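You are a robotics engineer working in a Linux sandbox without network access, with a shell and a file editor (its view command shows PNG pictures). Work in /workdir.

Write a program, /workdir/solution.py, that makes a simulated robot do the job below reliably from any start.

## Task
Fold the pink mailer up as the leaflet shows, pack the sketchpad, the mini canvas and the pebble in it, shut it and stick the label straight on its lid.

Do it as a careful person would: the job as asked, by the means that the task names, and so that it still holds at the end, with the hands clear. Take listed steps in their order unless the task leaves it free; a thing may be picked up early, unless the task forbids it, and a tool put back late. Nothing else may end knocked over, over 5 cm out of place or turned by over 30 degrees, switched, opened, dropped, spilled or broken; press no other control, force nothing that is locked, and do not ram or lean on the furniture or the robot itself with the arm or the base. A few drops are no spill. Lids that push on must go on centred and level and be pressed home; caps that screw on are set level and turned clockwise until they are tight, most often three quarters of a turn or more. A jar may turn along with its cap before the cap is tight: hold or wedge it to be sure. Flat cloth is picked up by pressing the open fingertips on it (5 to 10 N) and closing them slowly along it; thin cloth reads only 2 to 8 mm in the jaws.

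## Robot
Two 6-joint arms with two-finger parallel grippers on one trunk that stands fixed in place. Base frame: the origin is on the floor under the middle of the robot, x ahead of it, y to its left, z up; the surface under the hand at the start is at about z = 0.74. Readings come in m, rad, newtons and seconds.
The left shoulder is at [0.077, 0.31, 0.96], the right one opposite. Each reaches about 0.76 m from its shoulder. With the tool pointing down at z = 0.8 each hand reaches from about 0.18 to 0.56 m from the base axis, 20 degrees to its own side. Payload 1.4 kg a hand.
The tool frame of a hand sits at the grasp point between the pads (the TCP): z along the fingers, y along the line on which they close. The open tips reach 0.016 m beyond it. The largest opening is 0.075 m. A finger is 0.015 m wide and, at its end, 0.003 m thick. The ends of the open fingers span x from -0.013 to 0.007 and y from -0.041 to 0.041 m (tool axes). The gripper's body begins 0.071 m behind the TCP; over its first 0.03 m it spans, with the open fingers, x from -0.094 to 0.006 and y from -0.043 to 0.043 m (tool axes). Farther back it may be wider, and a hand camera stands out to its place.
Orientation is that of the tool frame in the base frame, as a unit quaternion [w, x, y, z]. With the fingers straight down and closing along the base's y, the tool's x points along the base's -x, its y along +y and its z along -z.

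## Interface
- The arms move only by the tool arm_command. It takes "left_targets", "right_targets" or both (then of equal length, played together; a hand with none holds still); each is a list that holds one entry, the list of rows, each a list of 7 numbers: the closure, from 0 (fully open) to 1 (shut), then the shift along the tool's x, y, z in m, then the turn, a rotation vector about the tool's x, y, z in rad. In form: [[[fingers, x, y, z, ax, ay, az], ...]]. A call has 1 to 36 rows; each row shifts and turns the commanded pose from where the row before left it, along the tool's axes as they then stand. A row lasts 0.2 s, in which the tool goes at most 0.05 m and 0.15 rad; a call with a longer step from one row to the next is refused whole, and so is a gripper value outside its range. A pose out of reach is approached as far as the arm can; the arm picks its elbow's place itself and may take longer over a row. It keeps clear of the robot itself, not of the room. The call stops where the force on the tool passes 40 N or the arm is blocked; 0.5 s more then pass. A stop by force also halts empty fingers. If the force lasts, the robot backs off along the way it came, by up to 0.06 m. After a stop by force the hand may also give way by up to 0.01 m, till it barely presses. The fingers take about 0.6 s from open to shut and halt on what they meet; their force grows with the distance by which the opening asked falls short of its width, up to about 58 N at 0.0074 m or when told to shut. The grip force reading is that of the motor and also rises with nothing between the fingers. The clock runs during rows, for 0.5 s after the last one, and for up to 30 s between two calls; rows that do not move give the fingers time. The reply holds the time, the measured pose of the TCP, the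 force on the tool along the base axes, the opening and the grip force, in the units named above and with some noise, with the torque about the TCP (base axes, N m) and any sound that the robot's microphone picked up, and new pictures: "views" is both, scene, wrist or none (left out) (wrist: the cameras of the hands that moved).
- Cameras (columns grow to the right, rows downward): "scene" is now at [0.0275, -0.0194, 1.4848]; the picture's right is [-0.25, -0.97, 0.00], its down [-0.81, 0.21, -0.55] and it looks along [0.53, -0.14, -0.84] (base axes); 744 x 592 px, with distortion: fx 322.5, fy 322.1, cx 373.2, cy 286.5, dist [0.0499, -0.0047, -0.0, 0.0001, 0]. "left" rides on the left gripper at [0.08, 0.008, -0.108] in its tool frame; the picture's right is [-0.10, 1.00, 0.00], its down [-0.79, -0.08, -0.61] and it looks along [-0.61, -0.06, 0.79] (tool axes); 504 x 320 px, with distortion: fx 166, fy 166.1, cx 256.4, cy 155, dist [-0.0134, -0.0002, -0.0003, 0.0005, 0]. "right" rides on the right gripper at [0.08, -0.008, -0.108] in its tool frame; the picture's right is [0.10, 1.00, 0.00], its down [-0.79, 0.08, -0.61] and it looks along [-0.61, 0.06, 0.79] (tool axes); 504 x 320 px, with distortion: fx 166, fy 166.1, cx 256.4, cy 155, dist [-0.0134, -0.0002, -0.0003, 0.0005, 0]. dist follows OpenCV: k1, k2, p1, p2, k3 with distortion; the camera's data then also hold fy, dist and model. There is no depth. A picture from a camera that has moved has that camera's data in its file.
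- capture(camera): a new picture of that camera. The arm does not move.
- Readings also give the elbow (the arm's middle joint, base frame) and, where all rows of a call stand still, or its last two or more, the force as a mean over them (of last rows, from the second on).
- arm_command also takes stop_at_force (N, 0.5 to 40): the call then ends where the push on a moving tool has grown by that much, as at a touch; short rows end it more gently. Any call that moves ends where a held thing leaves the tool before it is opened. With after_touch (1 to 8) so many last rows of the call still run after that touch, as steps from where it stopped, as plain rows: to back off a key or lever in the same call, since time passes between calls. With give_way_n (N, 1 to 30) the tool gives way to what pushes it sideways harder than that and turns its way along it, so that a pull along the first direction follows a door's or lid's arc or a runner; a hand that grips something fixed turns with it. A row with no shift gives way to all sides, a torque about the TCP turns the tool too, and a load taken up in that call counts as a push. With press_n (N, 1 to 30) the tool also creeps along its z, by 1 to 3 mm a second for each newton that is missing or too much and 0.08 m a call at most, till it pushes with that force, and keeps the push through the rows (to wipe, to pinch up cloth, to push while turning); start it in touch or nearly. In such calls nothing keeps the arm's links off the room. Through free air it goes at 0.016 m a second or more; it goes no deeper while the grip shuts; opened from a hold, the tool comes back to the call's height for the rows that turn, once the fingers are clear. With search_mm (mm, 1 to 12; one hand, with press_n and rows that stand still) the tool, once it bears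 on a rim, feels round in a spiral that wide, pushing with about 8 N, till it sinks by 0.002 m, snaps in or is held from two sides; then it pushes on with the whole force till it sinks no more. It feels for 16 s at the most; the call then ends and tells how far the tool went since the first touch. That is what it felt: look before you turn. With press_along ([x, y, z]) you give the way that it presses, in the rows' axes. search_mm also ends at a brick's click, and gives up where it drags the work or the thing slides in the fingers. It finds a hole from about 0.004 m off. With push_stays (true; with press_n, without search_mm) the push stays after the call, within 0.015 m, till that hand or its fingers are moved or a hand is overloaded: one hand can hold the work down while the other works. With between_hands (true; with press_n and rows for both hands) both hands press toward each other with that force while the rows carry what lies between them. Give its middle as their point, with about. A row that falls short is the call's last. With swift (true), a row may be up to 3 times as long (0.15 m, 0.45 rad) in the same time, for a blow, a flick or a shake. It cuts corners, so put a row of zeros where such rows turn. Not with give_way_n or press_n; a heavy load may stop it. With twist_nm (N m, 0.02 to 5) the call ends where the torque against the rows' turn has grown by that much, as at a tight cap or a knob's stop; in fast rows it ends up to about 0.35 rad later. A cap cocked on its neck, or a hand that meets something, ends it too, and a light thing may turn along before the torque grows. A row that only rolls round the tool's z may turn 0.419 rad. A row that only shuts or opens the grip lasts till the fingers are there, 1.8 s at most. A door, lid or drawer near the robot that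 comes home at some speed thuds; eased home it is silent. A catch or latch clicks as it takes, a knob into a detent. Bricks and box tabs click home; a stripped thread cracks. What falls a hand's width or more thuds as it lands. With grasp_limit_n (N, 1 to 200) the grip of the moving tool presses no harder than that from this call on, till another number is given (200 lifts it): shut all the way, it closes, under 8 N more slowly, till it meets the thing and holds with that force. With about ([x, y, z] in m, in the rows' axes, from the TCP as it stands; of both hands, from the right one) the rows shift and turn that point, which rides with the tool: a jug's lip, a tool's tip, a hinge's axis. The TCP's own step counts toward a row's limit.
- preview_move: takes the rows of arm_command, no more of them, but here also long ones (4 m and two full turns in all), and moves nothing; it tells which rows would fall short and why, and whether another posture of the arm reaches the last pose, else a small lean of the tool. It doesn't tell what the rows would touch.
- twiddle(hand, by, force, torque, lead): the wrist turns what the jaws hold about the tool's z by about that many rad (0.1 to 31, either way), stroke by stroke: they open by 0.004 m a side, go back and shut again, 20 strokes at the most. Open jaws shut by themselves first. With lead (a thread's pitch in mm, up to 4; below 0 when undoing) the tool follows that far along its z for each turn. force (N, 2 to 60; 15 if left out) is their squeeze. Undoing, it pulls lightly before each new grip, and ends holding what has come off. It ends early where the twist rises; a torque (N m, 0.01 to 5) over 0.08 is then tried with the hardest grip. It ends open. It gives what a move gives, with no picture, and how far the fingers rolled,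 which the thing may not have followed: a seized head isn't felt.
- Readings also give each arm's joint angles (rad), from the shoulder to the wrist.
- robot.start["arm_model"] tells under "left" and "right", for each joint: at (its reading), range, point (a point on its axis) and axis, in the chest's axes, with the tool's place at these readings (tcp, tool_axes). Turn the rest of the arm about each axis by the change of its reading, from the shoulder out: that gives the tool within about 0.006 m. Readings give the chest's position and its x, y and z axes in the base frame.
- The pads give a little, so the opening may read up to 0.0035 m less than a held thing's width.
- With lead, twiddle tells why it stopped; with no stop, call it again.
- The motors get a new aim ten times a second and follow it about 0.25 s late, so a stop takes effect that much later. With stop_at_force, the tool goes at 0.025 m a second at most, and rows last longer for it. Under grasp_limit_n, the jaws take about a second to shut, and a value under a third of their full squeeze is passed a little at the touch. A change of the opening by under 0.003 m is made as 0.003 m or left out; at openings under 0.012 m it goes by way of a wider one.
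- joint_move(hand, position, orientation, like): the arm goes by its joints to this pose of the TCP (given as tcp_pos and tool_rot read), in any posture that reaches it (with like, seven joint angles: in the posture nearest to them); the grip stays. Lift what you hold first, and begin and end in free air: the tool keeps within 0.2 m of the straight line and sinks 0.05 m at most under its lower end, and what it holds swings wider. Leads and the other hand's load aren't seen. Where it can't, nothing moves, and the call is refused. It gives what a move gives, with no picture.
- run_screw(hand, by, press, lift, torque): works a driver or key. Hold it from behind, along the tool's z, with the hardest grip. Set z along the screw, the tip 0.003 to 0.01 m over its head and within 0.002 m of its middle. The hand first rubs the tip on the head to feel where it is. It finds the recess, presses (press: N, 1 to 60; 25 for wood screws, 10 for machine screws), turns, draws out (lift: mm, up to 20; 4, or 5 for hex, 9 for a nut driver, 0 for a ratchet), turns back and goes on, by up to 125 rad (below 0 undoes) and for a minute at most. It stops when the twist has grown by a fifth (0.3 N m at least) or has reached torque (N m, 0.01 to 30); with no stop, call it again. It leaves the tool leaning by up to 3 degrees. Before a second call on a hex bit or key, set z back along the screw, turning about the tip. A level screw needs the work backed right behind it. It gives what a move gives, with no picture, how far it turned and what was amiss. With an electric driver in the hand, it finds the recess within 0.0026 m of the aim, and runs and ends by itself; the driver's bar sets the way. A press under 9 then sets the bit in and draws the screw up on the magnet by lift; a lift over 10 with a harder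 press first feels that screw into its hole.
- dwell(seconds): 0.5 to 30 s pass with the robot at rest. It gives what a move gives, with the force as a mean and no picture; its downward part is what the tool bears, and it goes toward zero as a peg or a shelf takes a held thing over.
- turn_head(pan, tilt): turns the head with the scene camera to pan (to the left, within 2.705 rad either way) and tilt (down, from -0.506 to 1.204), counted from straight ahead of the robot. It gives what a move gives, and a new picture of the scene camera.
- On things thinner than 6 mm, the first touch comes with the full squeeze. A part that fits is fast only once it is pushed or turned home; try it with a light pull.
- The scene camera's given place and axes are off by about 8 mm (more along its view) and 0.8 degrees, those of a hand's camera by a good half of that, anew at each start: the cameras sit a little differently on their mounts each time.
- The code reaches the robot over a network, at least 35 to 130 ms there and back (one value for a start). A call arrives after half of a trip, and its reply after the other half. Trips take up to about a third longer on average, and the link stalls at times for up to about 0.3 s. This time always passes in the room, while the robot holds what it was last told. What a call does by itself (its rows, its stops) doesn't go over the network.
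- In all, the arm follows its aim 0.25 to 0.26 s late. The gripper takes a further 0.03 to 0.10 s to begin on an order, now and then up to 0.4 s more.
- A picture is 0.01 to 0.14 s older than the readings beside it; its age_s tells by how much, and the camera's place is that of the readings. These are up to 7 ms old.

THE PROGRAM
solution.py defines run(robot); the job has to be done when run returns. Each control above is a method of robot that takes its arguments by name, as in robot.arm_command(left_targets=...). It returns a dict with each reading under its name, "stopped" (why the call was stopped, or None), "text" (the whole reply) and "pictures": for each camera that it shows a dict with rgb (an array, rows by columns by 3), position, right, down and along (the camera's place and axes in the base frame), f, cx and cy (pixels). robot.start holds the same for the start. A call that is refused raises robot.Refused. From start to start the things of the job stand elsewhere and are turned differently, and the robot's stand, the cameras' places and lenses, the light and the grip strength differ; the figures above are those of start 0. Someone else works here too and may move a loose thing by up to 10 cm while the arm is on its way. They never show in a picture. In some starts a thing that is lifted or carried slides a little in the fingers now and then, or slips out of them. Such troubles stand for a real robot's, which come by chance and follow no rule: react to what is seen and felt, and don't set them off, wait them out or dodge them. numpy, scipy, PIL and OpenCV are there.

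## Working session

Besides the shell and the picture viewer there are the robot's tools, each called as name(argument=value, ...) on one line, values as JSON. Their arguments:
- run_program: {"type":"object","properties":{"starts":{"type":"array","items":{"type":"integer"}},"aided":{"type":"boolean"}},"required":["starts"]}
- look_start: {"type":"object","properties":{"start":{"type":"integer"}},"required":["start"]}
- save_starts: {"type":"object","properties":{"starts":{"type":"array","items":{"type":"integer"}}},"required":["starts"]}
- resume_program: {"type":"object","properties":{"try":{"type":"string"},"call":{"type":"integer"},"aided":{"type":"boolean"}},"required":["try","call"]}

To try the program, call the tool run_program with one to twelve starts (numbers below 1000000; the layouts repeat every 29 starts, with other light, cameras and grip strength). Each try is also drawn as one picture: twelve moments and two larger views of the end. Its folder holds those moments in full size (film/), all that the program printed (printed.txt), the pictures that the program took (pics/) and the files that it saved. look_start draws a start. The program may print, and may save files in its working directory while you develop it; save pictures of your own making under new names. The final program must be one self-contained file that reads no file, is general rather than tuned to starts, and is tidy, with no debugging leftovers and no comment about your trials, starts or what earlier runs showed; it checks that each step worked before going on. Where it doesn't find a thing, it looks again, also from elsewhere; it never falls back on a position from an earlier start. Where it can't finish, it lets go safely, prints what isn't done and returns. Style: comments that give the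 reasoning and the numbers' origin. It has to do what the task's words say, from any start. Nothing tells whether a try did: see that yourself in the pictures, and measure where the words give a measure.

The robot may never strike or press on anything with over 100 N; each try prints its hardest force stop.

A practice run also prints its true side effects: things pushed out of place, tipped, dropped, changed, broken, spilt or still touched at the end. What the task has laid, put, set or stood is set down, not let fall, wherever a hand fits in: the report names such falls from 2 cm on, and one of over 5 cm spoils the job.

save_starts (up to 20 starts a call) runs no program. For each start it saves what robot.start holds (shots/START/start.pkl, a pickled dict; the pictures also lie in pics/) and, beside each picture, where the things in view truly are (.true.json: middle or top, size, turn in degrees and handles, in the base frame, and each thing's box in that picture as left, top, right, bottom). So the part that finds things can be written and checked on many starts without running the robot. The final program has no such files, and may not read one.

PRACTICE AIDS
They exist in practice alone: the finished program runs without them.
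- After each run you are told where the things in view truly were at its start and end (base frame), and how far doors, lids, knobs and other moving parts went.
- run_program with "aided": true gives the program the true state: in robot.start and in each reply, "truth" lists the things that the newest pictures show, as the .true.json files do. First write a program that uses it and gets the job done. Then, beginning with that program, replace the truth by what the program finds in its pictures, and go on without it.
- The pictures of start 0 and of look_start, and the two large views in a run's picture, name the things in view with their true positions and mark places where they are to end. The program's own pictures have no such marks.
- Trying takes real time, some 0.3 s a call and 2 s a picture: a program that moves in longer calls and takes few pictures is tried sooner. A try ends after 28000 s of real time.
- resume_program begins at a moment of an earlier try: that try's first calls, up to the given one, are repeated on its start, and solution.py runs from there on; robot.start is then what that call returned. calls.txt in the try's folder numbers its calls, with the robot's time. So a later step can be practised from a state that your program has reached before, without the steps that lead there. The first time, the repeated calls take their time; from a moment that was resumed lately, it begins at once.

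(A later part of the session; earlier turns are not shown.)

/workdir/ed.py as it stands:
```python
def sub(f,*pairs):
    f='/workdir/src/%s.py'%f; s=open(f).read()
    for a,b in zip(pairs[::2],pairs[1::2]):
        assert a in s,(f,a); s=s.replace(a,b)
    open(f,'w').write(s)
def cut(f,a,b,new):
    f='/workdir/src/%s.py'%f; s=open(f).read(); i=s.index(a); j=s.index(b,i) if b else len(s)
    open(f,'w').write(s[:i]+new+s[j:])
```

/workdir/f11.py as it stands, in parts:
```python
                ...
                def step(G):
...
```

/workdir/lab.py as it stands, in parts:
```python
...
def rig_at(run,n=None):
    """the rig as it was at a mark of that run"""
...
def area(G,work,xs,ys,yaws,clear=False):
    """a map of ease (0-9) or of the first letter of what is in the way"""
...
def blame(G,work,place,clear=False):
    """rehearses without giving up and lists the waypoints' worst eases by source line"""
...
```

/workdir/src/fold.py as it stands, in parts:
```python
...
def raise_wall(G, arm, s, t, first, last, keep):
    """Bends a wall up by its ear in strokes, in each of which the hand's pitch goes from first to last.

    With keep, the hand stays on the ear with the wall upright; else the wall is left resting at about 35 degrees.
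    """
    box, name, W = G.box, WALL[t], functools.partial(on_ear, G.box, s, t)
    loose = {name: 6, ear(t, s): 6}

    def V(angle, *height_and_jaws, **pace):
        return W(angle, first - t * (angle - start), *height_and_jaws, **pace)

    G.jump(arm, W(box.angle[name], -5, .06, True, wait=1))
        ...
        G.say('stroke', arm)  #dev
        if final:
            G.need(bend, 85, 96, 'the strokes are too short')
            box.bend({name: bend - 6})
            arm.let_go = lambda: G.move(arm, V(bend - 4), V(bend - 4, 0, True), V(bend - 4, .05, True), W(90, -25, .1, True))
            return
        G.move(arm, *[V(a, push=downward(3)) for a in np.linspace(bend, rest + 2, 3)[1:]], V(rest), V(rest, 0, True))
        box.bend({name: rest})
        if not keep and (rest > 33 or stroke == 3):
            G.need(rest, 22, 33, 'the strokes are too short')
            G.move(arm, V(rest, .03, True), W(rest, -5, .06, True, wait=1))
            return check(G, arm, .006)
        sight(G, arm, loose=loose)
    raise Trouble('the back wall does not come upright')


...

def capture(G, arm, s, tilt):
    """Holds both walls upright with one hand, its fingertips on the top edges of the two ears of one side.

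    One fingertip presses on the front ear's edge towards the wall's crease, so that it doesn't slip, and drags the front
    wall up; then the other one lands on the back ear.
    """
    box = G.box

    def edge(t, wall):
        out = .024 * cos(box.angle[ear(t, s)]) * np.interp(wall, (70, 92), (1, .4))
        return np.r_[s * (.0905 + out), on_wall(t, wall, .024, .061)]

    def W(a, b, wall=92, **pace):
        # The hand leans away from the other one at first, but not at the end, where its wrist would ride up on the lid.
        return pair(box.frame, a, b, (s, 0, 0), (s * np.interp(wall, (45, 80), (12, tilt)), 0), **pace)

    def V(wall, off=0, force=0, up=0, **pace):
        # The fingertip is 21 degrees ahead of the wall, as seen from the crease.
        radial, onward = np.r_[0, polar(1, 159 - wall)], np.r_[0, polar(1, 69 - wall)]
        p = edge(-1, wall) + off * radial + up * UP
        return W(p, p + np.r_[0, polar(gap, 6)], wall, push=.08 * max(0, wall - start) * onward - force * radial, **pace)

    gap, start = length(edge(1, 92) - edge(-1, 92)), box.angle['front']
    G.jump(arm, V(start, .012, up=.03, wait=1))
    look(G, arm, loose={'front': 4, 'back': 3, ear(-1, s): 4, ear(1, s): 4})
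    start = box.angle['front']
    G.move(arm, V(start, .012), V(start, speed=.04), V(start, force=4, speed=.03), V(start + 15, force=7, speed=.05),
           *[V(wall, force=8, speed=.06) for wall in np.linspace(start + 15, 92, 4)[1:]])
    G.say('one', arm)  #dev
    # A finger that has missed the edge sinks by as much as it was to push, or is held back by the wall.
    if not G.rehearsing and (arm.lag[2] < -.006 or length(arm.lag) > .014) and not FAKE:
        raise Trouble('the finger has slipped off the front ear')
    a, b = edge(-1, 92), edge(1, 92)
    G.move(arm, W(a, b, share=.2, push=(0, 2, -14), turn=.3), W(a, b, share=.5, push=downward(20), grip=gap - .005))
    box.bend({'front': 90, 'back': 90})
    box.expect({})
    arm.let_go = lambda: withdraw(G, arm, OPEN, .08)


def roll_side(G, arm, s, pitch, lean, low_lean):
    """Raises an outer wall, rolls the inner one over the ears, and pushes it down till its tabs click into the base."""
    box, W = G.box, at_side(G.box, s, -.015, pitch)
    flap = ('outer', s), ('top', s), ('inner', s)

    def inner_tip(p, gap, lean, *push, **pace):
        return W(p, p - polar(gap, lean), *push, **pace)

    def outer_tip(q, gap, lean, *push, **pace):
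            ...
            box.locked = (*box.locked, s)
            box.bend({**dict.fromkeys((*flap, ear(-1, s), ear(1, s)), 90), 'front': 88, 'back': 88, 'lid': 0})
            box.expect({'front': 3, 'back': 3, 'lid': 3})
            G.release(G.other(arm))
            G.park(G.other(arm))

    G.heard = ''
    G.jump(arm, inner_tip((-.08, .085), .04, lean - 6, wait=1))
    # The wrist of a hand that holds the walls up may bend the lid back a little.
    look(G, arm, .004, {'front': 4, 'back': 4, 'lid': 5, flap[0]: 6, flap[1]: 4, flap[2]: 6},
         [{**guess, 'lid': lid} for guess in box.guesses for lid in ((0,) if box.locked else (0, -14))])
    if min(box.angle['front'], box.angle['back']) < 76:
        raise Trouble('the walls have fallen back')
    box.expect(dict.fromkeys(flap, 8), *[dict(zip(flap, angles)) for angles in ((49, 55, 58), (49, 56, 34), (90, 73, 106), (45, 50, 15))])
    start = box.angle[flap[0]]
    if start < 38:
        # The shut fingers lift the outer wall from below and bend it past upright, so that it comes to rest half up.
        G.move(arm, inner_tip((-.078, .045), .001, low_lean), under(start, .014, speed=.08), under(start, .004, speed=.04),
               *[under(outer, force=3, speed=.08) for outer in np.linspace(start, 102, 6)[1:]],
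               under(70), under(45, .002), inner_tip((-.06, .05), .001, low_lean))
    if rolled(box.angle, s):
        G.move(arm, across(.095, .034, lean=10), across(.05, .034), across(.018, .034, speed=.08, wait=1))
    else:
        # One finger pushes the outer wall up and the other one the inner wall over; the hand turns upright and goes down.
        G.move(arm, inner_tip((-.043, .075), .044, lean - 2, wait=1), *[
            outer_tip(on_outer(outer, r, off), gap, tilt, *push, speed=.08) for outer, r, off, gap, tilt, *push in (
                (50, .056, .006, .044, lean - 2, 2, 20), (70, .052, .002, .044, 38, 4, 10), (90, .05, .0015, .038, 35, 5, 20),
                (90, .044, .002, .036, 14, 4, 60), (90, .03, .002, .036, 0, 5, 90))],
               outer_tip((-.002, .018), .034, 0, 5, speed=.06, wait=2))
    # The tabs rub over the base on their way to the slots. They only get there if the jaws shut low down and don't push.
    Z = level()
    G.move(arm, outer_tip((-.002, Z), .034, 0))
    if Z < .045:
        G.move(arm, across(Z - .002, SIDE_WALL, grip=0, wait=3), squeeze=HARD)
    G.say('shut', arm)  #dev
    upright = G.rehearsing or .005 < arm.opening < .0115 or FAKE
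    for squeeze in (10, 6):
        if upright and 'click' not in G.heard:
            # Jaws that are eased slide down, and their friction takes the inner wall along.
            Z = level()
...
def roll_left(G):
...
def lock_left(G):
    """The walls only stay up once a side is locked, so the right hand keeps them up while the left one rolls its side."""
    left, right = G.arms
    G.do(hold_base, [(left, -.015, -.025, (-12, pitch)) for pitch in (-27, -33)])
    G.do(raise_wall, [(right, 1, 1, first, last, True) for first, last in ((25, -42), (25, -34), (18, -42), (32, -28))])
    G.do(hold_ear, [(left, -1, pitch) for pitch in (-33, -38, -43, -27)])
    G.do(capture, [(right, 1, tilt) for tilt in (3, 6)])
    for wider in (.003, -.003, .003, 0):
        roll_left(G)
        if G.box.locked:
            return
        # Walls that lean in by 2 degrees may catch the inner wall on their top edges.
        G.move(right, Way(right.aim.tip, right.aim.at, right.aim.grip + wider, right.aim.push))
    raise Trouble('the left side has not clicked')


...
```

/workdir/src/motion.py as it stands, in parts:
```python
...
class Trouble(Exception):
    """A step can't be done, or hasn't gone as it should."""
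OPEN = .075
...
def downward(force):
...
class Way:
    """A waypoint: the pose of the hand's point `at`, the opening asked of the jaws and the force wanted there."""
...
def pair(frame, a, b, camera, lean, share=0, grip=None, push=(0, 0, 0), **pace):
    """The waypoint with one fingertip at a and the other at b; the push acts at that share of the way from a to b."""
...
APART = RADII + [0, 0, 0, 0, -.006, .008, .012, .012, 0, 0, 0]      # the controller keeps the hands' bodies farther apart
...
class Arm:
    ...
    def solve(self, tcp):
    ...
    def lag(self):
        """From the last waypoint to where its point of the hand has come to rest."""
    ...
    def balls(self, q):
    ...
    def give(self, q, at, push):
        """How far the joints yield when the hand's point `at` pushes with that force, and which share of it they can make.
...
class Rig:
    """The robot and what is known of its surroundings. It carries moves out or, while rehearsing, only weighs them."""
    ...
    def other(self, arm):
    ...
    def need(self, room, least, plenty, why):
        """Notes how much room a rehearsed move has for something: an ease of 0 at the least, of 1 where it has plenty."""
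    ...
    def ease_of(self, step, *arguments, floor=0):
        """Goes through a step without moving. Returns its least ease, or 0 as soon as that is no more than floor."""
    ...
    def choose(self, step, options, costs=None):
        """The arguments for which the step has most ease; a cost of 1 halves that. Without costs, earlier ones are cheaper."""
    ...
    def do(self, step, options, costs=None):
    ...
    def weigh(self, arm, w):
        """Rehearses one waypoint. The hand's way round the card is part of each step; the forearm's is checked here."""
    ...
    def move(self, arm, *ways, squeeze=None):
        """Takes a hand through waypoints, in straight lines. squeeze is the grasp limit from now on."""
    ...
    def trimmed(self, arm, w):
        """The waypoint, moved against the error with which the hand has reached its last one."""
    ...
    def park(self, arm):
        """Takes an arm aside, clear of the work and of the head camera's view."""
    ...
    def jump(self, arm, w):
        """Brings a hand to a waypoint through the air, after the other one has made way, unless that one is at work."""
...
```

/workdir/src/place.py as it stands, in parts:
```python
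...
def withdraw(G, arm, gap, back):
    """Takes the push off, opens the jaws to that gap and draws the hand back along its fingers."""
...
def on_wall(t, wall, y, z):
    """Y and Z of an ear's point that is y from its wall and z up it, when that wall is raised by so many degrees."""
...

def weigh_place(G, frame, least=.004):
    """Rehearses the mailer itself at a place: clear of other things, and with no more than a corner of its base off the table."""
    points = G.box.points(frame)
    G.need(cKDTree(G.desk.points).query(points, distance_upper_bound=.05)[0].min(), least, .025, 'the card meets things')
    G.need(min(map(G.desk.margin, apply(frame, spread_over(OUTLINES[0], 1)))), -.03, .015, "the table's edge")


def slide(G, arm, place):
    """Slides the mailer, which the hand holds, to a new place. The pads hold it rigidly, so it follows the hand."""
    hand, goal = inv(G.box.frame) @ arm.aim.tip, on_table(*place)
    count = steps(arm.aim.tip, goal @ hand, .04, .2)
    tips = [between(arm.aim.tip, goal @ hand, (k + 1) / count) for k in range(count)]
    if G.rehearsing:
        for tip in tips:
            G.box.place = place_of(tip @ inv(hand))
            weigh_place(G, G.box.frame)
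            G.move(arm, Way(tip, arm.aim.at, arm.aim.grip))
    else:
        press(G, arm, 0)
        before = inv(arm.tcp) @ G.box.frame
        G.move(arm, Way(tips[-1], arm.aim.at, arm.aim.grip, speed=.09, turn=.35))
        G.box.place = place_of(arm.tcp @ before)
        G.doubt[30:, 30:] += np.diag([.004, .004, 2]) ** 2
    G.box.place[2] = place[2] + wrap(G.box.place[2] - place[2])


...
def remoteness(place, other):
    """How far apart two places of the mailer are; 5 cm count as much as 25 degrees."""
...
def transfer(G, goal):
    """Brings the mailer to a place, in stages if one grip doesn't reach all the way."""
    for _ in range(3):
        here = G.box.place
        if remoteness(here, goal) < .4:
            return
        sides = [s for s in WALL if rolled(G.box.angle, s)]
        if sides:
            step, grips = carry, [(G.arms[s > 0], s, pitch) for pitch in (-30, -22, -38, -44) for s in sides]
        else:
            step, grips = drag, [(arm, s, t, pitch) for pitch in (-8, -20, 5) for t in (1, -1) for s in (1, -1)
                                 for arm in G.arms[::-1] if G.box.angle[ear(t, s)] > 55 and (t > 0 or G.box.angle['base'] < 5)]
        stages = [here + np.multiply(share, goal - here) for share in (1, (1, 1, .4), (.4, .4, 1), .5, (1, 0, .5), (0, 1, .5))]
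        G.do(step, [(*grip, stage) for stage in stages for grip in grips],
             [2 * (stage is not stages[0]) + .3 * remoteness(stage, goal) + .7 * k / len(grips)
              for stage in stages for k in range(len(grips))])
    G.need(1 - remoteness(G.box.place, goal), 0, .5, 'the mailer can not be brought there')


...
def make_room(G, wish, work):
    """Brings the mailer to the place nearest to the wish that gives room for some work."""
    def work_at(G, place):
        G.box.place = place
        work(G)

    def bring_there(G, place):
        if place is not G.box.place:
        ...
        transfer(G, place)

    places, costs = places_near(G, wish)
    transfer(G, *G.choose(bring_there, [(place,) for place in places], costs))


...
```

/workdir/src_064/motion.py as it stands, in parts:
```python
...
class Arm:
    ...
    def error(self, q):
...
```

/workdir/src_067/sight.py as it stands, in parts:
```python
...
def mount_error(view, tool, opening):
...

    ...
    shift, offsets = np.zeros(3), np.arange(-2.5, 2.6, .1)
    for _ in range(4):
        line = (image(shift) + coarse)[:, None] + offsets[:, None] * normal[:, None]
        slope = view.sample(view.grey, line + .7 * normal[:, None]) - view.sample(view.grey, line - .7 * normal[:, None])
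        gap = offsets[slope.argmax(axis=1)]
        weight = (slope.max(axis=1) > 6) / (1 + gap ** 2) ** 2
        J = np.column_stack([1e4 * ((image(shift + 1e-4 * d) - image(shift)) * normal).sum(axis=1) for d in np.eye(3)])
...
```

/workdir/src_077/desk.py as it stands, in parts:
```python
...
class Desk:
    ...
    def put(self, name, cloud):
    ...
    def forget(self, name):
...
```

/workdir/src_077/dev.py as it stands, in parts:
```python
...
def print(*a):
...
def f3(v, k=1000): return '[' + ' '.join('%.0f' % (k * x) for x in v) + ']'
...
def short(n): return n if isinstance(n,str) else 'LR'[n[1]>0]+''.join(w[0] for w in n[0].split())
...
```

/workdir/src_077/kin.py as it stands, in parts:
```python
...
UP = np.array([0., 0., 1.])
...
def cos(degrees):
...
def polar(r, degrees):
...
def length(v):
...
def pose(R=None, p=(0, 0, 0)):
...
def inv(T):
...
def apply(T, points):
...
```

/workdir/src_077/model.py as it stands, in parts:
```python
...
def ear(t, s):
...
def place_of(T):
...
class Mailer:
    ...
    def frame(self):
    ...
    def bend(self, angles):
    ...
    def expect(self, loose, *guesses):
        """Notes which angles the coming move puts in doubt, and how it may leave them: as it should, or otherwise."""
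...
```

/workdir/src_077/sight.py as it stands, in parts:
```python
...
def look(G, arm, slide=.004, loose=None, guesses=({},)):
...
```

```bash
cd /workdir; cp -r src src_079; cat > e.py <<'EOF'
from ed import *
cut('fold','def capture(','def roll_side(','''def capture(G, arm, s, tilt):
    """Holds both walls upright with one hand, its fingertips on the top edges of the two ears of one side.

    One fingertip presses squarely on the front ear's edge, which lets it drag the front wall up to its stop. The other one
    then lands on the back ear. An ear's edge is level for 32 mm from its wall, and each tip keeps to the middle of that.
    """
    box, gap = G.box, OPEN - .004

    def edge(t, wall):
        out = .022 * cos(box.angle[ear(t, s)]) * np.interp(wall, (70, 92), (1, .4))
        return np.r_[s * (.0905 + out), on_wall(t, wall, .022, .061)]

    def W(a, b, wall=92, **pace):
        # The hand leans away from the other one at first, but not at the end, where its wrist would ride up on the lid.
        return pair(box.frame, a, b, (s, 0, 0), (s * np.interp(wall, (45, 80), (12, tilt)), 0), **pace)

    def V(wall, off=0, force=0, up=0, **pace):
        normal, along = np.r_[0, polar(1, 180 - wall)], np.r_[0, polar(1, 90 - wall)]
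        p = edge(-1, wall) + off * normal + up * UP
        return W(p, p + np.r_[0, polar(gap, 6)], wall, push=.04 * max(0, wall - start) * along - force * normal, **pace)

    start = box.angle['front']
    G.jump(arm, V(start, .012, up=.03, wait=1))
    look(G, arm, loose={'front': 4, 'back': 3, ear(-1, s): 4, ear(1, s): 4})
    start = box.angle['front']
    G.move(arm, V(start, .012, speed=.08, wait=1))
    G.move(arm, G.trimmed(arm, V(start, speed=.04)), V(start + 3, force=4, speed=.03), V(start + 15, force=8, speed=.05),
           *[V(wall, force=9, speed=.06) for wall in np.linspace(start + 15, 94, 4)[1:]])
    G.say('one', arm)  #dev
    # A finger that has missed the edge sinks by as much as it was to push, or is held back by the wall.
    if not G.rehearsing and (arm.lag[2] < -.006 or length(arm.lag) > .016) and not FAKE:
        raise Trouble('the finger has slipped off the front ear')
    a, across = edge(-1, 92), np.array([0, 1, 0])
    G.move(arm, W(a, a + gap * across, share=.2, push=(0, 2, -14), turn=.3), W(a, a + gap * across, share=.5, push=(0, 1, -20), wait=1),
           # At its stop the front wall leans in by 2 degrees, and would catch the inner wall on its top edge.
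           W(a - .004 * across, a + gap * across, share=.5, push=downward(20), wait=1))
    G.say('two', arm)  #dev
    box.bend({'front': 89, 'back': 90})
    box.expect({})
    arm.let_go = lambda: withdraw(G, arm, OPEN, .08)


def true_walls(G, arm):
    """Moves the fingertips that hold the walls up, where a picture has shown one of these to lean by more than its error."""
    front, back = (.00106 * (aim - G.box.angle[name]) * (not low < G.box.angle[name] < high)
                   for name, aim, low, high in (('front', 89, 85, 91.5), ('back', 89, 85, 95)))
    if front or back:
        w = arm.aim
        G.move(arm, Way(pose(p=G.box.frame[:3, 1] * (front - back) / 2) @ w.tip, w.at, min(OPEN, w.grip - front - back), w.push, wait=2))


''')
sub('fold','''    # The wrist of a hand that holds the walls up may bend the lid back a little.
    look(G, arm, .004, {'front': 4, 'back': 4, 'lid': 5, flap[0]: 6, flap[1]: 4, flap[2]: 6},
         [{**guess, 'lid': lid} for guess in box.guesses for lid in ((0,) if box.locked else (0, -14))])
    if min(box.angle['front'], box.angle['back']) < 76:
        raise Trouble('the walls have fallen back')
''','''    look(G, arm, .004, {'front': 5, 'back': 7, 'lid': 2, flap[0]: 6, flap[1]: 4, flap[2]: 6}, box.guesses)
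    if min(box.angle['front'], box.angle['back']) < 72:
        raise Trouble('the walls have fallen back')
    if G.other(arm).let_go and not box.locked:
        true_walls(G, G.other(arm))
''','''    for wider in (.003, -.003, .003, 0):
        roll_left(G)
        if G.box.locked:
            return
        # Walls that lean in by 2 degrees may catch the inner wall on their top edges.
        G.move(right, Way(right.aim.tip, right.aim.at, right.aim.grip + wider, right.aim.push))
''','''    for _ in range(4):
        roll_left(G)
        if G.box.locked:
            return
''','''the wall is left resting at about 35 degrees''','''the wall is left resting at about 45 degrees''',
'''(rest > 33 or stroke == 3):
            G.need(rest, 22, 33,''','''(rest > 40 or stroke == 3):
            G.need(rest, 25, 40,''')
EOF
python3 e.py; cat > t1.py <<'EOF'
from lab import *
import lab
lab.FAKE=True
G=rig_at('runs/079_start15',158)
print(G.box.place,{short(k):round(v) for k,v in G.box.angle.items() if abs(v)>3})
print({k:v[:2,3] for k,v in G.desk.things.items()})
area(G,lock_left,(.34,.37,.40,.43),np.arange(-.33,-.11,.03),(-160,-150,-140,-130,-120,-110,-100))
EOF
time python3 t1.py
```

```text
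[  0.38  -0.32 -60.63] {'front': 39, 'lid': 3, 'Lfe': 88, 'Lbe': 85, 'Lo': 19, 'Lt': 48, 'Li': 16, 'Rfe': 88, 'Rbe': 88, 'Ri': 16}
{'sketchpad': array([ 0.38, -0.06]), 'mini canvas': array([0.37, 0.03]), 'pebble': array([0.44, 0.01]), 'label': array([0.44, 0.14])}
yaw x=0.34   x=0.37   x=0.40   x=0.43   y -0.33 -0.12000000000000022
-160 rrttaccc rrrraccc rrrrracc rrrrrrcc
-150 rrtttccc rrrrccac rrrrrccc rrrrrrcc
-140 rttttccc rrrrcccc rrrrrccc rrrrrccc
-130 rttccctc rrj0cccc rrjjcccc rrrrcccc
-120 rttccccc rrjccccc rrrrcccc rrcccccc
-110 rrttcccc rrtccccc rrrccccc rccccccc
-100 rrtccccc rrtccccc rrrccccc rccccccc
real	0m3.683s
user	0m3.650s
sys	0m0.100s
```

```bash
cd /workdir; cat > t1.py <<'EOF'
from lab import *
import lab
lab.FAKE=True
G=rig_at('runs/079_start15',158)
for p in ((.364,-.257,-148),(.37,-.24,-130),(.38,-.22,-130),(.37,-.21,-140),(.38,-.2,-150)): blame(G,lock_left,p)
G.desk.forget('sketchpad')
area(G,lock_left,(.34,.37,.40,.43),np.arange(-.33,-.11,.03),(-160,-150,-140,-130,-120,-110,-100))
G.desk.put('board',[])
area(G,lock_left,(.34,.37,.40,.43),np.arange(-.33,-.11,.03),(-160,-150,-140,-130,-120,-110,-100))
EOF
time python3 t1.py; ls runs/079_start15 | head -20; cat topview.py | head -30
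```

```text
(0.364, -0.257, -148) hold_base out of reach -0.14 l[-15 -25 94]; hold_base out of reach 0.21 l[-15 -25 16]; raise_wall the trunk -0.04 r[91 24 38]; raise_wall the other arm -0.11 r[90 42 49]; <lambda> out of reach -0.14 l[-15 -25 94]; raise_wall the strokes are too short 0.33 r[91 24 38]; hold_ear out of reach 0.27 l[-93 -15 96]; hold_ear out of reach -0.14 l[-94 15 69]; hold_ear out of reach -0.14 l[-90 21 36]; <lambda> the trunk 0.06 r[92 -4 80]; capture the other arm 0.50 r[91 -102 95]; capture the other arm 0.34 r[91 -102 65]; capture the other arm -0.04 r[91 -47 65]; capture the other arm 0.05 r[91 -21 62]; <lambda> out of reach -0.14 l[-90 22 37]; <lambda> the other arm 0.08 l[-90 22 37]; roll_side out of reach -0.14 l[-173 -15 85]; roll_side out of reach -0.14 l[-171 -15 45]; roll_side other things 0.44 l[-152 -15 6]; roll_side out of reach -0.14 l[-136 -15 75]; roll_side the other arm -0.02 l[-59 -15 31]; roll_side out of reach -0.14 l[-61 -15 16]; roll_side the other arm -0.25 l[-61 -15 16]; roll_side out of reach -0.14 l[-90 -15 14]; roll_side the other arm 0.36 l[-90 -15 14]; roll_side out of reach -0.14 l[-90 -15 16]; roll_side the other arm 0.33 l[-90 -15 16]; roll_side out of reach -0.14 l[-90 -15 16]; roll_side the other arm 0.33 l[-90 -15 16]; roll_side out of reach -0.14 l[-90 -15 45]; roll_side the other arm 0.13 l[-90 -15 45]; roll_side out of reach -0.14 l[-86 -15 78]; roll_side out of reach -0.14 l[-86 -15 69]; roll_side the other arm 0.38 l[-86 -15 90]; roll_side out of reach -0.14 l[-98 -15 118]
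(0.37, -0.24, -130) weigh_place the card meets things 0.23 None; raise_wall the trunk -0.35 r[90 24 38]; raise_wall the other arm -0.13 r[90 42 49]; raise_wall the strokes are too short 0.33 r[90 24 38]; hold_ear out of reach -0.14 l[-94 15 69]; <lambda> the trunk -0.05 r[92 -4 80]; capture the other arm -0.06 r[91 -47 65]; capture the other arm -0.09 r[91 -21 62]; capture the mailer 0.06 r[91 -21 62]; <lambda> the other arm 0.08 l[-90 22 37]; roll_side other things 0.19 l[-144 -15 6]; roll_side the other arm -0.11 l[-59 -15 31]; roll_side the other arm -0.36 l[-61 -15 16]; roll_side the other arm 0.26 l[-90 -15 14]; roll_side the other arm 0.24 l[-90 -15 16]; roll_side the other arm 0.24 l[-90 -15 16]; roll_side the other arm 0.03 l[-90 -15 45]; roll_side the other arm 0.49 l[-86 -15 69]; roll_side out of reach 0.46 l[-98 -15 118]
(0.38, -0.22, -130) weigh_place the card meets things -0.05 None; raise_wall the other arm -0.10 r[90 42 49]; raise_wall the trunk 0.12 r[90 24 38]; raise_wall the strokes are too short 0.33 r[90 24 38]; hold_ear out of reach -0.14 l[-94 15 69]; <lambda> the trunk 0.20 r[92 -4 80]; capture the other arm -0.03 r[91 -47 65]; capture the other arm -0.05 r[91 -21 62]; capture the mailer 0.18 r[91 -21 62]; <lambda> the other arm 0.08 l[-91 22 37]; roll_side other things 0.31 l[-134 -15 15]; roll_side the other arm -0.10 l[-59 -15 31]; roll_side the other arm -0.35 l[-61 -15 16]; roll_side the other arm 0.27 l[-90 -15 14]; roll_side the other arm 0.24 l[-90 -15 16]; roll_side the other arm 0.24 l[-90 -15 16]; roll_side the other arm 0.03 l[-90 -15 45]; roll_side the other arm 0.38 l[-86 -15 90]
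(0.37, -0.21, -140) weigh_place the card meets things -0.13 None; raise_wall the other arm -0.08 r[91 42 49]; raise_wall the trunk 0.01 r[91 24 38]; raise_wall the strokes are too short 0.33 r[91 24 38]; hold_ear out of reach -0.14 l[-94 15 69]; <lambda> the trunk 0.00 r[92 -4 80]; capture the other arm -0.08 r[91 -47 65]; capture the other arm 0.05 r[91 -21 62]; <lambda> the other arm 0.06 l[-90 22 37]; roll_side out of reach -0.14 l[-173 -15 85]; roll_side out of reach -0.14 l[-171 -15 45]; roll_side other things 0.47 l[-144 -15 6]; roll_side out of reach -0.14 l[-136 -15 75]; roll_side the other arm -0.17 l[-59 -15 31]; roll_side the other arm -0.33 l[-61 -15 16]; roll_side the other arm 0.29 l[-90 -15 14]; roll_side the other arm 0.26 l[-90 -15 16]; roll_side the other arm 0.26 l[-90 -15 16]; roll_side the other arm 0.05 l[-90 -15 45]; roll_side the other arm -0.00 l[-86 -15 78]; roll_side the other arm -0.16 l[-86 -15 90]; withdraw the other arm 0.06 r[91 -1 62]; roll_side out of reach 0.39 l[-98 -15 118]
(0.38, -0.2, -150) weigh_place the card meets things 0.02 None; raise_wall the other arm -0.77 r[90 42 49]; raise_wall the strokes are too short 0.33 r[90 24 38]; hold_ear out of reach -0.14 l[-94 15 69]; hold_ear the other arm 0.37 l[-91 21 36]; <lambda> the other arm 0.32 r[92 -4 80]; capture the other arm 0.19 r[91 -102 95]; capture the other arm 0.06 r[91 -102 65]; capture the other arm -0.48 r[91 -47 65]; capture the other arm -0.16 r[91 -1 62]; <lambda> the other arm -0.30 l[-90 22 37]; roll_side out of reach -0.14 l[-173 -15 85]; roll_side out of reach -0.14 l[-171 -15 45]; roll_side out of reach -0.14 l[-136 -15 75]; roll_side the other arm -0.26 l[-59 -15 31]; roll_side the other arm -0.30 l[-61 -15 16]; roll_side the other arm 0.20 l[-90 -15 14]; roll_side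 the other arm 0.18 l[-90 -15 16]; roll_side the other arm 0.18 l[-90 -15 16]; roll_side out of reach -0.14 l[-90 -15 83]; roll_side the other arm -0.35 l[-90 -15 45]; roll_side out of reach -0.00 l[-86 -15 78]; roll_side the other arm -0.32 l[-86 -15 78]; roll_side out of reach -0.12 l[-86 -15 90]; roll_side the other arm -0.49 l[-86 -15 90]; withdraw the other arm -0.25 r[91 -1 62]; roll_side out of reach -0.14 l[-98 -15 118]
yaw x=0.34   x=0.37   x=0.40   x=0.43   y -0.33 -0.12000000000000022
-160 rrttacac rrrraccc rrrrracc rrrrrrcc
-150 rrtttctt rrrrcraa rrrrrrcc rrrrrraa
-140 rtttttcc rrrra0oc rrrrrrcc rrrrrrac
-130 rttttctc rrj0c0cc rrjjc0cc rrrrcccc
-120 rtttttcc rrjjjjcc rrrrrrcc rrcccccc
-110 rrtttccc rrtrtccc rrrjjccc rccccccc
-100 rrtttccc rrtttccc rrrrrccc rccccccc
yaw x=0.34   x=0.37   x=0.40   x=0.43   y -0.33 -0.12000000000000022
-160 rrttaaaa rrrraaac rrrrraac rrrrrrac
-150 rrtttttt rrrrrraa rrrrrraa rrrrrraa
-140 rttttttc rrrr00oc rrrrrrcc rrrrrrac
-130 rttttttc rrj000cc rrj0j0cc rrrrrjjc
-120 rtttttcc rrjjjjcc rrrrrrcc rrcccccc
-110 rrttttcc rrtrttcc rrrjjjcc rccccccc
-100 rrtttttc rrttttcc rrrrrrcc rccccccc
calls.txt
chart.png
film
film.png
log.txt
look005.jpg
look007.jpg
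look010.jpg
look014.jpg
look021.jpg
look023.jpg
look024.jpg
look026.jpg
look032.jpg
look034.jpg
look048.jpg
look050.jpg
look064.jpg
look066.jpg
look080.jpg
from vis import *
exec(open('src/model.py').read())
def top(i,res=.0028):
    c=pic(f'shots/{i}/pics/000_scene.png'); C=campose(c)
    M=pose(rot([0,0,-np.pi/2]),[0,0,.74])   # X = -y, Y = x
    xr=(-.55,.75); yr=(.15,.95)
    im=rectify(c,C,M,xr,yr,res,0)[...,::-1].copy()
    px=lambda P:np.round(np.c_[(-P[:,1]-xr[0])/res,(yr[1]-P[:,0])/res]).astype(np.int32)
    t={x['name']:x for x in truth(i)}
    if 'pink mailer' in t:
        m=t['pink mailer']; F=on_table(*m['centre'][:2],m['yaw'])
        for o in OUTLINES: cv2.polylines(im,[px(apply(F,np.c_[o,0*o[:,0]]))],True,(255,255,255),1)
    for n in ('sketchpad','mini canvas','pebble','label feeder'):
        if n in t:
            a,b=np.array(t[n]['size'][:2])/2; F=on_table(*t[n]['centre'][:2],t[n]['yaw'])
            cv2.polylines(im,[px(apply(F,[[a,b,0],[-a,b,0],[-a,-b,0],[a,-b,0]]))],True,(0,255,255),1)
    cv2.circle(im,tuple(px(np.array([[.41,-.13]]))[0].tolist()),3,(0,0,255),-1)
    cv2.putText(im,str(i),(5,20),0,.7,(0,0,255),2)
    return im
ims=[top(i) for i in range(20)]
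cv2.imwrite('m1.png',np.vstack([np.hstack(ims[r*4:r*4+4]) for r in range(5)]))
real	0m16.351s
user	0m16.489s
sys	0m0.048s
```

View /workdir/shots/15/pics/000_scene.png

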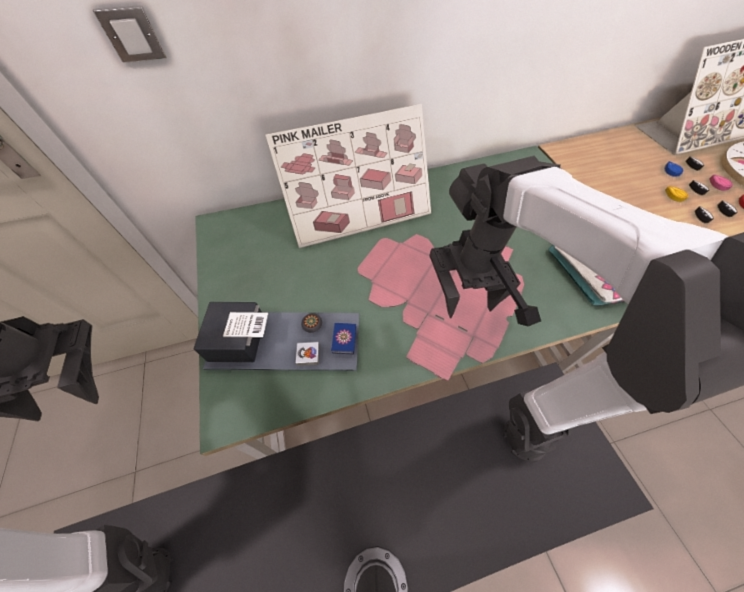

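```bash
cd /workdir; cat > t1.py <<'EOF'
from lab import *
import lab
lab.FAKE=True
G=rig_at('runs/079_start15',158)
xs,ys,yaws=(.35,.37,.39,.41,.43),np.arange(-.27,-.05,.03),(-150,-140,-130,-120,-110,-100)
area(G,lock_left,xs,ys,yaws,clear=True)
def part1(G):
    left,right=G.arms
    G.do(hold_base, [(left, -.015, -.025, (-12, pitch)) for pitch in (-27, -33)])
    G.do(raise_wall, [(right, 1, 1, first, last, True) for first, last in ((25, -42), (25, -34), (18, -42), (32, -28))])
area(G,part1,xs,ys,yaws,clear=True)
def part2(G):
    left,right=G.arms
    G.box.bend({'back':90})
    G.do(hold_ear, [(left, -1, pitch) for pitch in (-33, -38, -43, -27)])
    G.do(capture, [(right, 1, tilt) for tilt in (3, 6)])
area(G,part2,xs,ys,yaws,clear=True)
def part3(G):
    left,right=G.arms
    G.box.bend({'back':90})
    G.do(capture, [(right, 1, tilt) for tilt in (3, 6)])
    roll_left(G)
area(G,part3,xs,ys,yaws,clear=True)
EOF
time python3 t1.py; grep -h "^> \(raise_wall R 1 1\|hold_ear\|capture\|roll_side L\)" runs/079_start{0,1,2,3,4,6,10,11,12,17,19}/log.txt | grep ease | sed 's/.*> //' | awk '{print $1, $0}' | cut -d' ' -f1,7- | grep -o "^[a-z_]*\|ease.*" | paste - - | sort | uniq | head -40
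```

```text
yaw x=0.35   x=0.37   x=0.39   x=0.41   x=0.43   y -0.27 -0.060000000000000026
-150 ttttaaaa rrrraaaa rrraaaaa rrrraaaa rrrraaaa
-140 tttttaaa rr0000aa rrra00aa rrrrr00a rrrraraa
-130 ttttttta j0000aaa j0000000 rrjja000 rrrjjjjj
-120 tttttttt jjjj000a rrjjjjjj rrrrrrrr rrjjjrrj
-110 tttttttt trtttttt jjrrrrrr rrrjjjrr rrrrrrrr
-100 tttttttt tttttttt rrrrrrtt rrrrrrrr rrrrrrrr
yaw x=0.35   x=0.37   x=0.39   x=0.41   x=0.43   y -0.27 -0.060000000000000026
-150 ttttaaaa 0411aaaa r411aaaa r1410aaa rr440aaa
-140 tttttaaa 3111110a 1311111a r311111a r0211110
-130 ttttttta j0111aaa j0011100 r0jj0111 rrrjjjjj
-120 tttttttt jjjj020a rrjjjjjj rrrrrrrr rrjjjrrj
-110 tttttttt trtttttt jjrrrrrr rrrjjjrr rrrrrrrr
-100 tttttttt tttttttt rrrrrrtt rrrrrrrr rrrrrrrr
yaw x=0.35   x=0.37   x=0.39   x=0.41   x=0.43   y -0.27 -0.060000000000000026
-150 52100aaa 1500aaaa r52aaaaa r02aaaaa rr20aaaa
-140 244210aa 244210aa 244310aa r443200a r24510aa
-130 m0333310 m0344321 m0344421 m0244431 r0244532
-120 mmm11112 mmm02223 mmm02334 mmm02445 mmmm1345
-110 mmmmm100 mmmmm011 mmmmmm13 mmmmmm13 mmmmmm02
-100 mmmmmmm0 mmmmmmmm mmmmmmmm mmmmmmmm mmmmmmmm
yaw x=0.35   x=0.37   x=0.39   x=0.41   x=0.43   y -0.27 -0.060000000000000026
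-150 rrrrraaa rrrrrrra rrrrrrrr rrrrrrrr rrrrrrrr
-140 0aaaaaaa rraaaaaa rrraaaaa rrrrraaa rrrrrrrr
-130 mm0aaaaa mm0aaaaa mm0aaaaa mm0aaaaa mm0aaaaa
-120 mmmm0aaa mmmm0aaa mmmm0aaa mmmmmaaa mmmmm0aa
-110 mmmmmmta mmmmmm0a mmmmmmm1 mmmmmmm0 mmmmmmm0
-100 mmmmmmmm mmmmmmmm mmmmmmmm mmmmmmmm mmmmmmmm
capture	raise_wall
capture	roll_side
ease -0.01 the other arm SLACK	roll_side
ease -0.16 other things SLACK	capture
ease -0.26 the other arm SLACK	roll_side
ease -0.28 the other arm SLACK	raise_wall
ease 0.01 the other arm 	raise_wall
ease 0.01 the other arm 	roll_side
ease 0.17 the other arm 	roll_side
ease 0.21 the other arm 	hold_ear
ease 0.22 the other arm 	hold_ear
ease 0.23 the trunk 	capture
ease 0.27 the other arm 	raise_wall
ease 0.31 out of reach 	raise_wall
ease 0.37 the mailer 	raise_wall
ease 0.39 the strokes are too short 	capture
ease 0.42 the mailer 	raise_wall
ease 0.45 the mailer 	capture
ease 0.46 the strokes are too short 	capture
ease 0.48 the strokes are too short 	capture
ease 0.49 the strokes are too short 	capture
ease 0.52 the mailer 	raise_wall
ease 0.59 the other arm 	raise_wall
ease 0.62 the other arm 	roll_side
ease 0.64 other things 	raise_wall
ease 0.64 the mailer 	raise_wall
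ease 0.67 out of reach 	raise_wall
ease 0.82 the mailer 	raise_wall
ease 0.91 the mailer 	raise_wall
ease 0.97 the mailer 	raise_wall
hold_ear	capture
raise_wall	ease -0.14 out of reach SLACK
raise_wall	ease 0.24 the mailer 
raise_wall	ease 0.29 the strokes are too short 
raise_wall	ease 0.39 the strokes are too short 
raise_wall	ease 0.40 the strokes are too short 
raise_wall	ease 0.43 the mailer 
raise_wall	ease 0.48 the strokes are too short 
roll_side	ease -0.14 out of reach SLACK
roll_side	ease 0.24 the other arm 
real	0m36.779s
user	0m36.898s
sys	0m0.072s
```

```bash
cd /workdir; cat >> lab.py <<'EOF'
def blame(G,work,place,clear=False,below=.5,slack=.35):
    """rehearses the options that would be chosen and lists the worst ease per step and reason (with the balls' indices for the arms)"""
    import traceback
    if clear: G.desk.clouds={}; G.desk.put('x',[(2,2,2)])
    for a in G.arms: a.let_go=a.hold=None
    out={}; need,weigh,choose=Rig.need,Rig.weigh,Rig.choose; cur=[None,0,None]
    def n(S,room,least,plenty,why):
        if cur[1]: return need(S,room,least,plenty,why)
        e=(room-least)/(plenty-least); fr=[f for f in traceback.extract_stack() if f.filename=='lab_src' and f.name not in('move','weigh','jump','travel','need','do','ease_of','choose')][-1]
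        k=(fr.name,fr.lineno,why)
        if e<below and e<out.get(k,(9,))[0]:
            x=''
            if why=='the other arm':
                arm,w_=cur[2]; q=arm.solve(w_.tcp); b=arm.balls(q+arm.give(q,w_.at,w_.push)[0]); o=S.other(arm)
                D=np.array([cdist(b,o.balls(p))-APART[:,None]-APART for p in (o.q_aim,o.q_aim+o.give(o.q_aim,o.aim.at,o.aim.push)[0])]); x=''.join(map(str,np.unravel_index(D.argmin(),D.shape)))
            out[k]=(e,cur[0]+x if cur[0] else '')
    def w(S,arm,x):
        if not cur[1]: cur[0]=arm.side[0]+f3(apply(inv(S.box.frame),x.tip[:3,3])); cur[2]=arm,x
        weigh(S,arm,x)
    def c(S,step,options,costs=None):
        options=list(options); cur[1]+=1; S.slack=slack
        try: best=choose(S,step,options,costs)
        except Trouble:
            if cur[1]>1: raise
            best=options[0]
        finally: cur[1]-=1
        if not cur[1]: out[(step.__name__,len(out),'>')]=(9,' '.join(map(_arg,best)))
        return best
    Rig.need,Rig.weigh,Rig.choose=n,w,c
    def at(G):
        for a in G.arms: G.park(a)
        G.box.place=np.array(place,float); weigh_place(G,G.box.frame); work(G)
    try: G.ease_of(at)
    finally: Rig.need,Rig.weigh,Rig.choose=need,weigh,choose
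    print(place,' '.join('\n > %s %s:'%(k[0],v[1]) if k[2]=='>' else '%s %.2f %s;'%(k[2].split()[-1],*v) for k,v in out.items()))
EOF
cat > t1.py <<'EOF'
from lab import *
import lab
lab.FAKE=True
G=rig_at('runs/079_start15',158)
for p in ((.39,-.15,-130),(.37,-.22,-136)): blame(G,lock_left,p,clear=True)
EOF
time python3 t1.py
```

```text
(0.39, -0.15, -130) 
 > hold_base L -0.015 -0.025 (-12 -27): 
 > raise_wall R 1 1 25 -42 1: arm -0.06 r[91 42 49]077; short 0.33 r[90 24 38]; 
 > hold_ear L -1 -33: 
 > capture R 1 6: arm 0.47 r[91 -47 65]077; 
 > roll_side L -1 -31 44 44: arm 0.39 l[-90 22 37]077; arm 0.44 l[-59 -15 31]077; arm 0.06 l[-61 -15 16]077; arm 0.42 l[-90 -15 45]077;
(0.37, -0.22, -136) 
 > hold_base L -0.015 -0.025 (-12 -27): 
 > raise_wall R 1 1 32 -28 1: arm 0.14 r[90 32 45]077; trunk 0.44 r[90 23 38]; short 0.44 r[90 23 38]; 
 > hold_ear L -1 -38: 
 > capture R 1 6: arm 0.39 r[91 -47 65]077; arm 0.44 r[91 -21 62]077; 
 > roll_side L -1 -31 44 44: arm 0.39 l[-91 22 37]077; arm 0.48 l[-59 -15 31]077; arm 0.04 l[-61 -15 16]077; arm 0.40 l[-90 -15 45]077;
real	0m1.408s
user	0m1.501s
sys	0m0.084s
```

```bash
cd /workdir; cat > e.py <<'EOF'
from ed import *
sub('fold','(left, -.015, -.025, (-12, pitch)) for pitch in (-27, -33)','(left, -.015, -.042, (-13, pitch)) for pitch in (-27, -33)',
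'''(90, .044, .002, .036, 14, 4, 60), (90, .03, .002, .036, 0, 5, 90))],
               outer_tip((-.002, .018), .034, 0, 5, speed=.06, wait=2))''','''(90, .044, .002, .036, 14, 4, 60), (90, .03, .002, .036, 3, 5, 90))],
               outer_tip((-.002, .017), .034, 4, 5, speed=.06, wait=2))''',
'''G.move(arm, outer_tip((-.002, Z), .034, 0))''','''G.move(arm, outer_tip((-.002, Z), .034, 3))''',
'''across(.05, .034), across(.018, .034, speed=.08, wait=1))''','''across(.05, .034, lean=3), across(.018, .034, lean=3, speed=.08, wait=1))''')
EOF
python3 e.py; cat > t1.py <<'EOF'
from lab import *
import lab
lab.FAKE=True
G=rig_at('runs/079_start15',158)
for p in ((.39,-.15,-130),(.37,-.22,-136)): blame(G,lock_left,p)
xs,ys,yaws=(.35,.36,.37,.38,.39,.41),np.arange(-.27,-.05,.03),(-150,-145,-140,-135,-130,-125,-120)
area(G,lock_left,xs,ys,yaws)
area(G,lock_left,xs,ys,yaws,clear=True)
EOF
time python3 t1.py
```

```text
(0.39, -0.15, -130) things -0.10 ; 
 > hold_base L -0.015 -0.042 (-13 -27): things 0.44 l[-15 -42 4]; 
 > raise_wall R 1 1 25 -42 1: arm 0.10 r[91 42 49]033; short 0.33 r[90 24 38]; 
 > hold_ear L -1 -33: 
 > capture R 1 6: arm 0.47 r[91 -47 65]077; 
 > roll_side L -1 -19 36 16: arm 0.39 l[-90 22 37]077; things -0.06 l[-172 -15 8]; arm 0.34 l[-59 -15 33]067; things 0.29 l[-61 -15 19]; arm 0.23 l[-61 -15 18]077; things 0.27 l[-61 -15 18]; arm 0.47 l[-90 -15 14]067; arm 0.47 l[-90 -15 16]067; arm 0.47 l[-90 -15 16]067; things 0.35 l[-90 -15 16]; arm 0.30 l[-90 -15 45]077; arm 0.45 l[-86 -15 78]173; arm 0.33 l[-86 -15 90]173;
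(0.37, -0.22, -136) things 0.07 ; 
 > hold_base L -0.015 -0.042 (-13 -27): 
 > raise_wall R 1 1 32 -28 1: trunk 0.44 r[90 23 38]; short 0.44 r[90 23 38]; 
 > hold_ear L -1 -38: 
 > capture R 1 6: arm 0.39 r[91 -47 65]077; arm 0.44 r[91 -21 62]077; 
 > roll_side L -1 -31 44 44: arm 0.39 l[-91 22 37]077; things 0.28 l[-152 -15 6]; arm 0.32 l[-61 -15 18]077; arm 0.40 l[-90 -15 45]077;
yaw x=0.35   x=0.36   x=0.37   x=0.38   x=0.39   x=0.41   y -0.27 -0.060000000000000026
-150 tttccccc rrcccccc rrccaccc rrrccccc rrcccccc rrrrcccc
-145 ttcccccc rrcccccc rrrccccc rrcccccc rrrccccc rrracccc
-140 tttccccc ttcccccc rrcccccc rr0coccc rrcaccca rrrccccc
-135 ttcccccc ttcccccc r2cccccc r1cccccc r0cccccc rrcccccc
-130 tccccccc tccccccc j0cccccc m0cccccc r0cccccc rrccoccc
-125 tccccccc jtcccccc jccccccc jm0cccco rm0ccccc rrcccccc
-120 tccccccc tccccccc jccccccc rccccccc mccccccc rrcccccc
yaw x=0.35   x=0.36   x=0.37   x=0.38   x=0.39   x=0.41   y -0.27 -0.060000000000000026
-150 ttttaaaa rrrraaaa rrrraaaa rrraaaaa rrrraaaa rrrraaaa
-145 tttttttt rrr100aa rrrr00aa rrrrraaa rrrrraaa rrrrraaa
-140 tttttttt tt0010aa rr3210aa rr2310aa rrr310aa rrrrr00a
-135 tttttttt tttt0100 r3333100 r3233100 r0223200 rr222210
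-130 tttttttt ttttt011 j0333321 m0333321 r0223321 rr222121
-125 tttttttt jttttttt jj033211 mm013333 rm021233 rr022111
-120 tttttttt tttttttt jjjttttt rmm010jj mrm020jj rrr0000a
real	0m47.616s
user	0m47.771s
sys	0m0.032s
```

```bash
cd /workdir; cat > e.py <<'EOF'
from ed import *
sub('place','''def weigh_place(G, frame, least=.004):
    """Rehearses the mailer itself at a place: clear of other things, and with no more than a corner of its base off the table."""
    points = G.box.points(frame)
    G.need(cKDTree(G.desk.points).query(points, distance_upper_bound=.05)[0].min(), least, .025, 'the card meets things')
''','''def card_gap(G, frame):
    return min(.05, cKDTree(G.desk.points).query(G.box.points(frame), distance_upper_bound=.05)[0].min())


def weigh_place(G, frame, relief=0):
    """Rehearses the mailer itself at a place: clear of other things, and with no more than a corner of its base off the table."""
    G.need(card_gap(G, frame), .004 - relief / 8, .025 - relief, 'the card meets things')
''','''        for tip in tips:
            G.box.place = place_of(tip @ inv(hand))
            weigh_place(G, G.box.frame)
''','''        # Card that lies near other things can't be farther from them as it sets out.
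        relief = np.clip(.025 - card_gap(G, G.box.frame), 0, .02)
        for k, tip in enumerate(tips):
            G.box.place = place_of(tip @ inv(hand))
            weigh_place(G, G.box.frame, relief * (1 - (k + 1) / count))
''','''    transfer(G, *G.choose(bring_there, [(place,) for place in places], costs))
''','''    best, = G.choose(bring_there, [(place,) for place in places], costs)
    if G.ease_of(bring_there, best) < .3:
        # Where room is scarce, a finer search round that place finds some more.
        shifts = list(itertools.product((0, -.01, .01), (0, -.015, .015), (0, -4.5, 4.5)))[1:]
        best, = G.choose(bring_there, [(best,)] + [(best + shift,) for shift in shifts], [-.5] + [0] * len(shifts))
    transfer(G, best)
''','''        if remoteness(here, goal) < .4:
            return''','''        if remoteness(here, goal) < (.4 if stage_count else .1):
            return''','''    for _ in range(3):
        here = G.box.place''','''    for stage_count in range(3):
        here = G.box.place''')
EOF
python3 e.py; grep -n "least=\|weigh_place(" src/*.py | grep -v "^src/place" ; grep -h "^find [0-9]\{3\}" runs/07[3-9]*/log.txt | awk '{print $3=="mini"?"canvas":$3}' | sort | uniq -c; for r in runs/079_start{1,17,19}; do echo $r; grep -h "^find.*pebble" $r/log.txt | cut -c1-70; done
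```

```text
     11 canvas
      9 label
     31 pebble
     17 sketchpad
runs/079_start1
find 12 pebble 1.06 [396 103 758] -0 err[-3 -1]-11
find 285 pebble 0.65 [402 1 758] -0 err[3 -103]-11
find 287 pebble 0.83 [402 109 752] -0 err[3 5]-11
find 289 pebble 0.69 [399 2 758] -0 err[0 -102]-11
find 291 pebble 0.86 [401 108 752] 0 err[2 4]-11
find 293 pebble 0.65 [396 2 758] -0 err[-3 -102]-11
find 295 pebble 0.52 [458 -62 752] -0 err[59 -166]-11
find 297 pebble 0.46 [527 -164 752] 0 err[128 -268]-11
find 299 pebble 0.56 [508 -247 752] 0 err[109 -351]-11
runs/079_start17
find 12 pebble 1.10 [429 25 758] 0 err[-3 -2]-11
find 300 pebble 0.61 [415 -47 758] 0 err[-17 -74]-11
find 302 pebble 0.92 [438 25 752] -0 err[6 -2]-11
find 304 pebble 0.69 [419 -44 758] -0 err[-13 -71]-11
find 306 pebble 1.40 [438 25 752] -0 err[6 -2]-11
find 308 pebble 0.60 [419 -51 758] -0 err[-13 -78]-11
find 310 pebble 1.43 [439 24 752] -0 err[7 -3]-11
find 312 pebble 0.69 [416 -49 758] -0 err[-16 -76]-11
find 314 pebble 1.33 [438 24 752] -0 err[6 -3]-11
runs/079_start19
find 12 pebble 1.10 [428 6 758] 0 err[1 -2]-14
find 321 pebble 0.71 [443 -60 758] 0 err[16 -68]-14
find 323 pebble 0.66 [433 8 752] 0 err[6 -0]-14
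find 325 pebble 0.75 [432 -70 758] 0 err[5 -78]-14
find 327 pebble 0.97 [474 -121 752] 0 err[47 -129]-14
find 329 pebble 0.77 [466 -133 752] 0 err[39 -141]-14
find 342 pebble 0.92 [455 -200 752] 0 err[28 -208]-14
```

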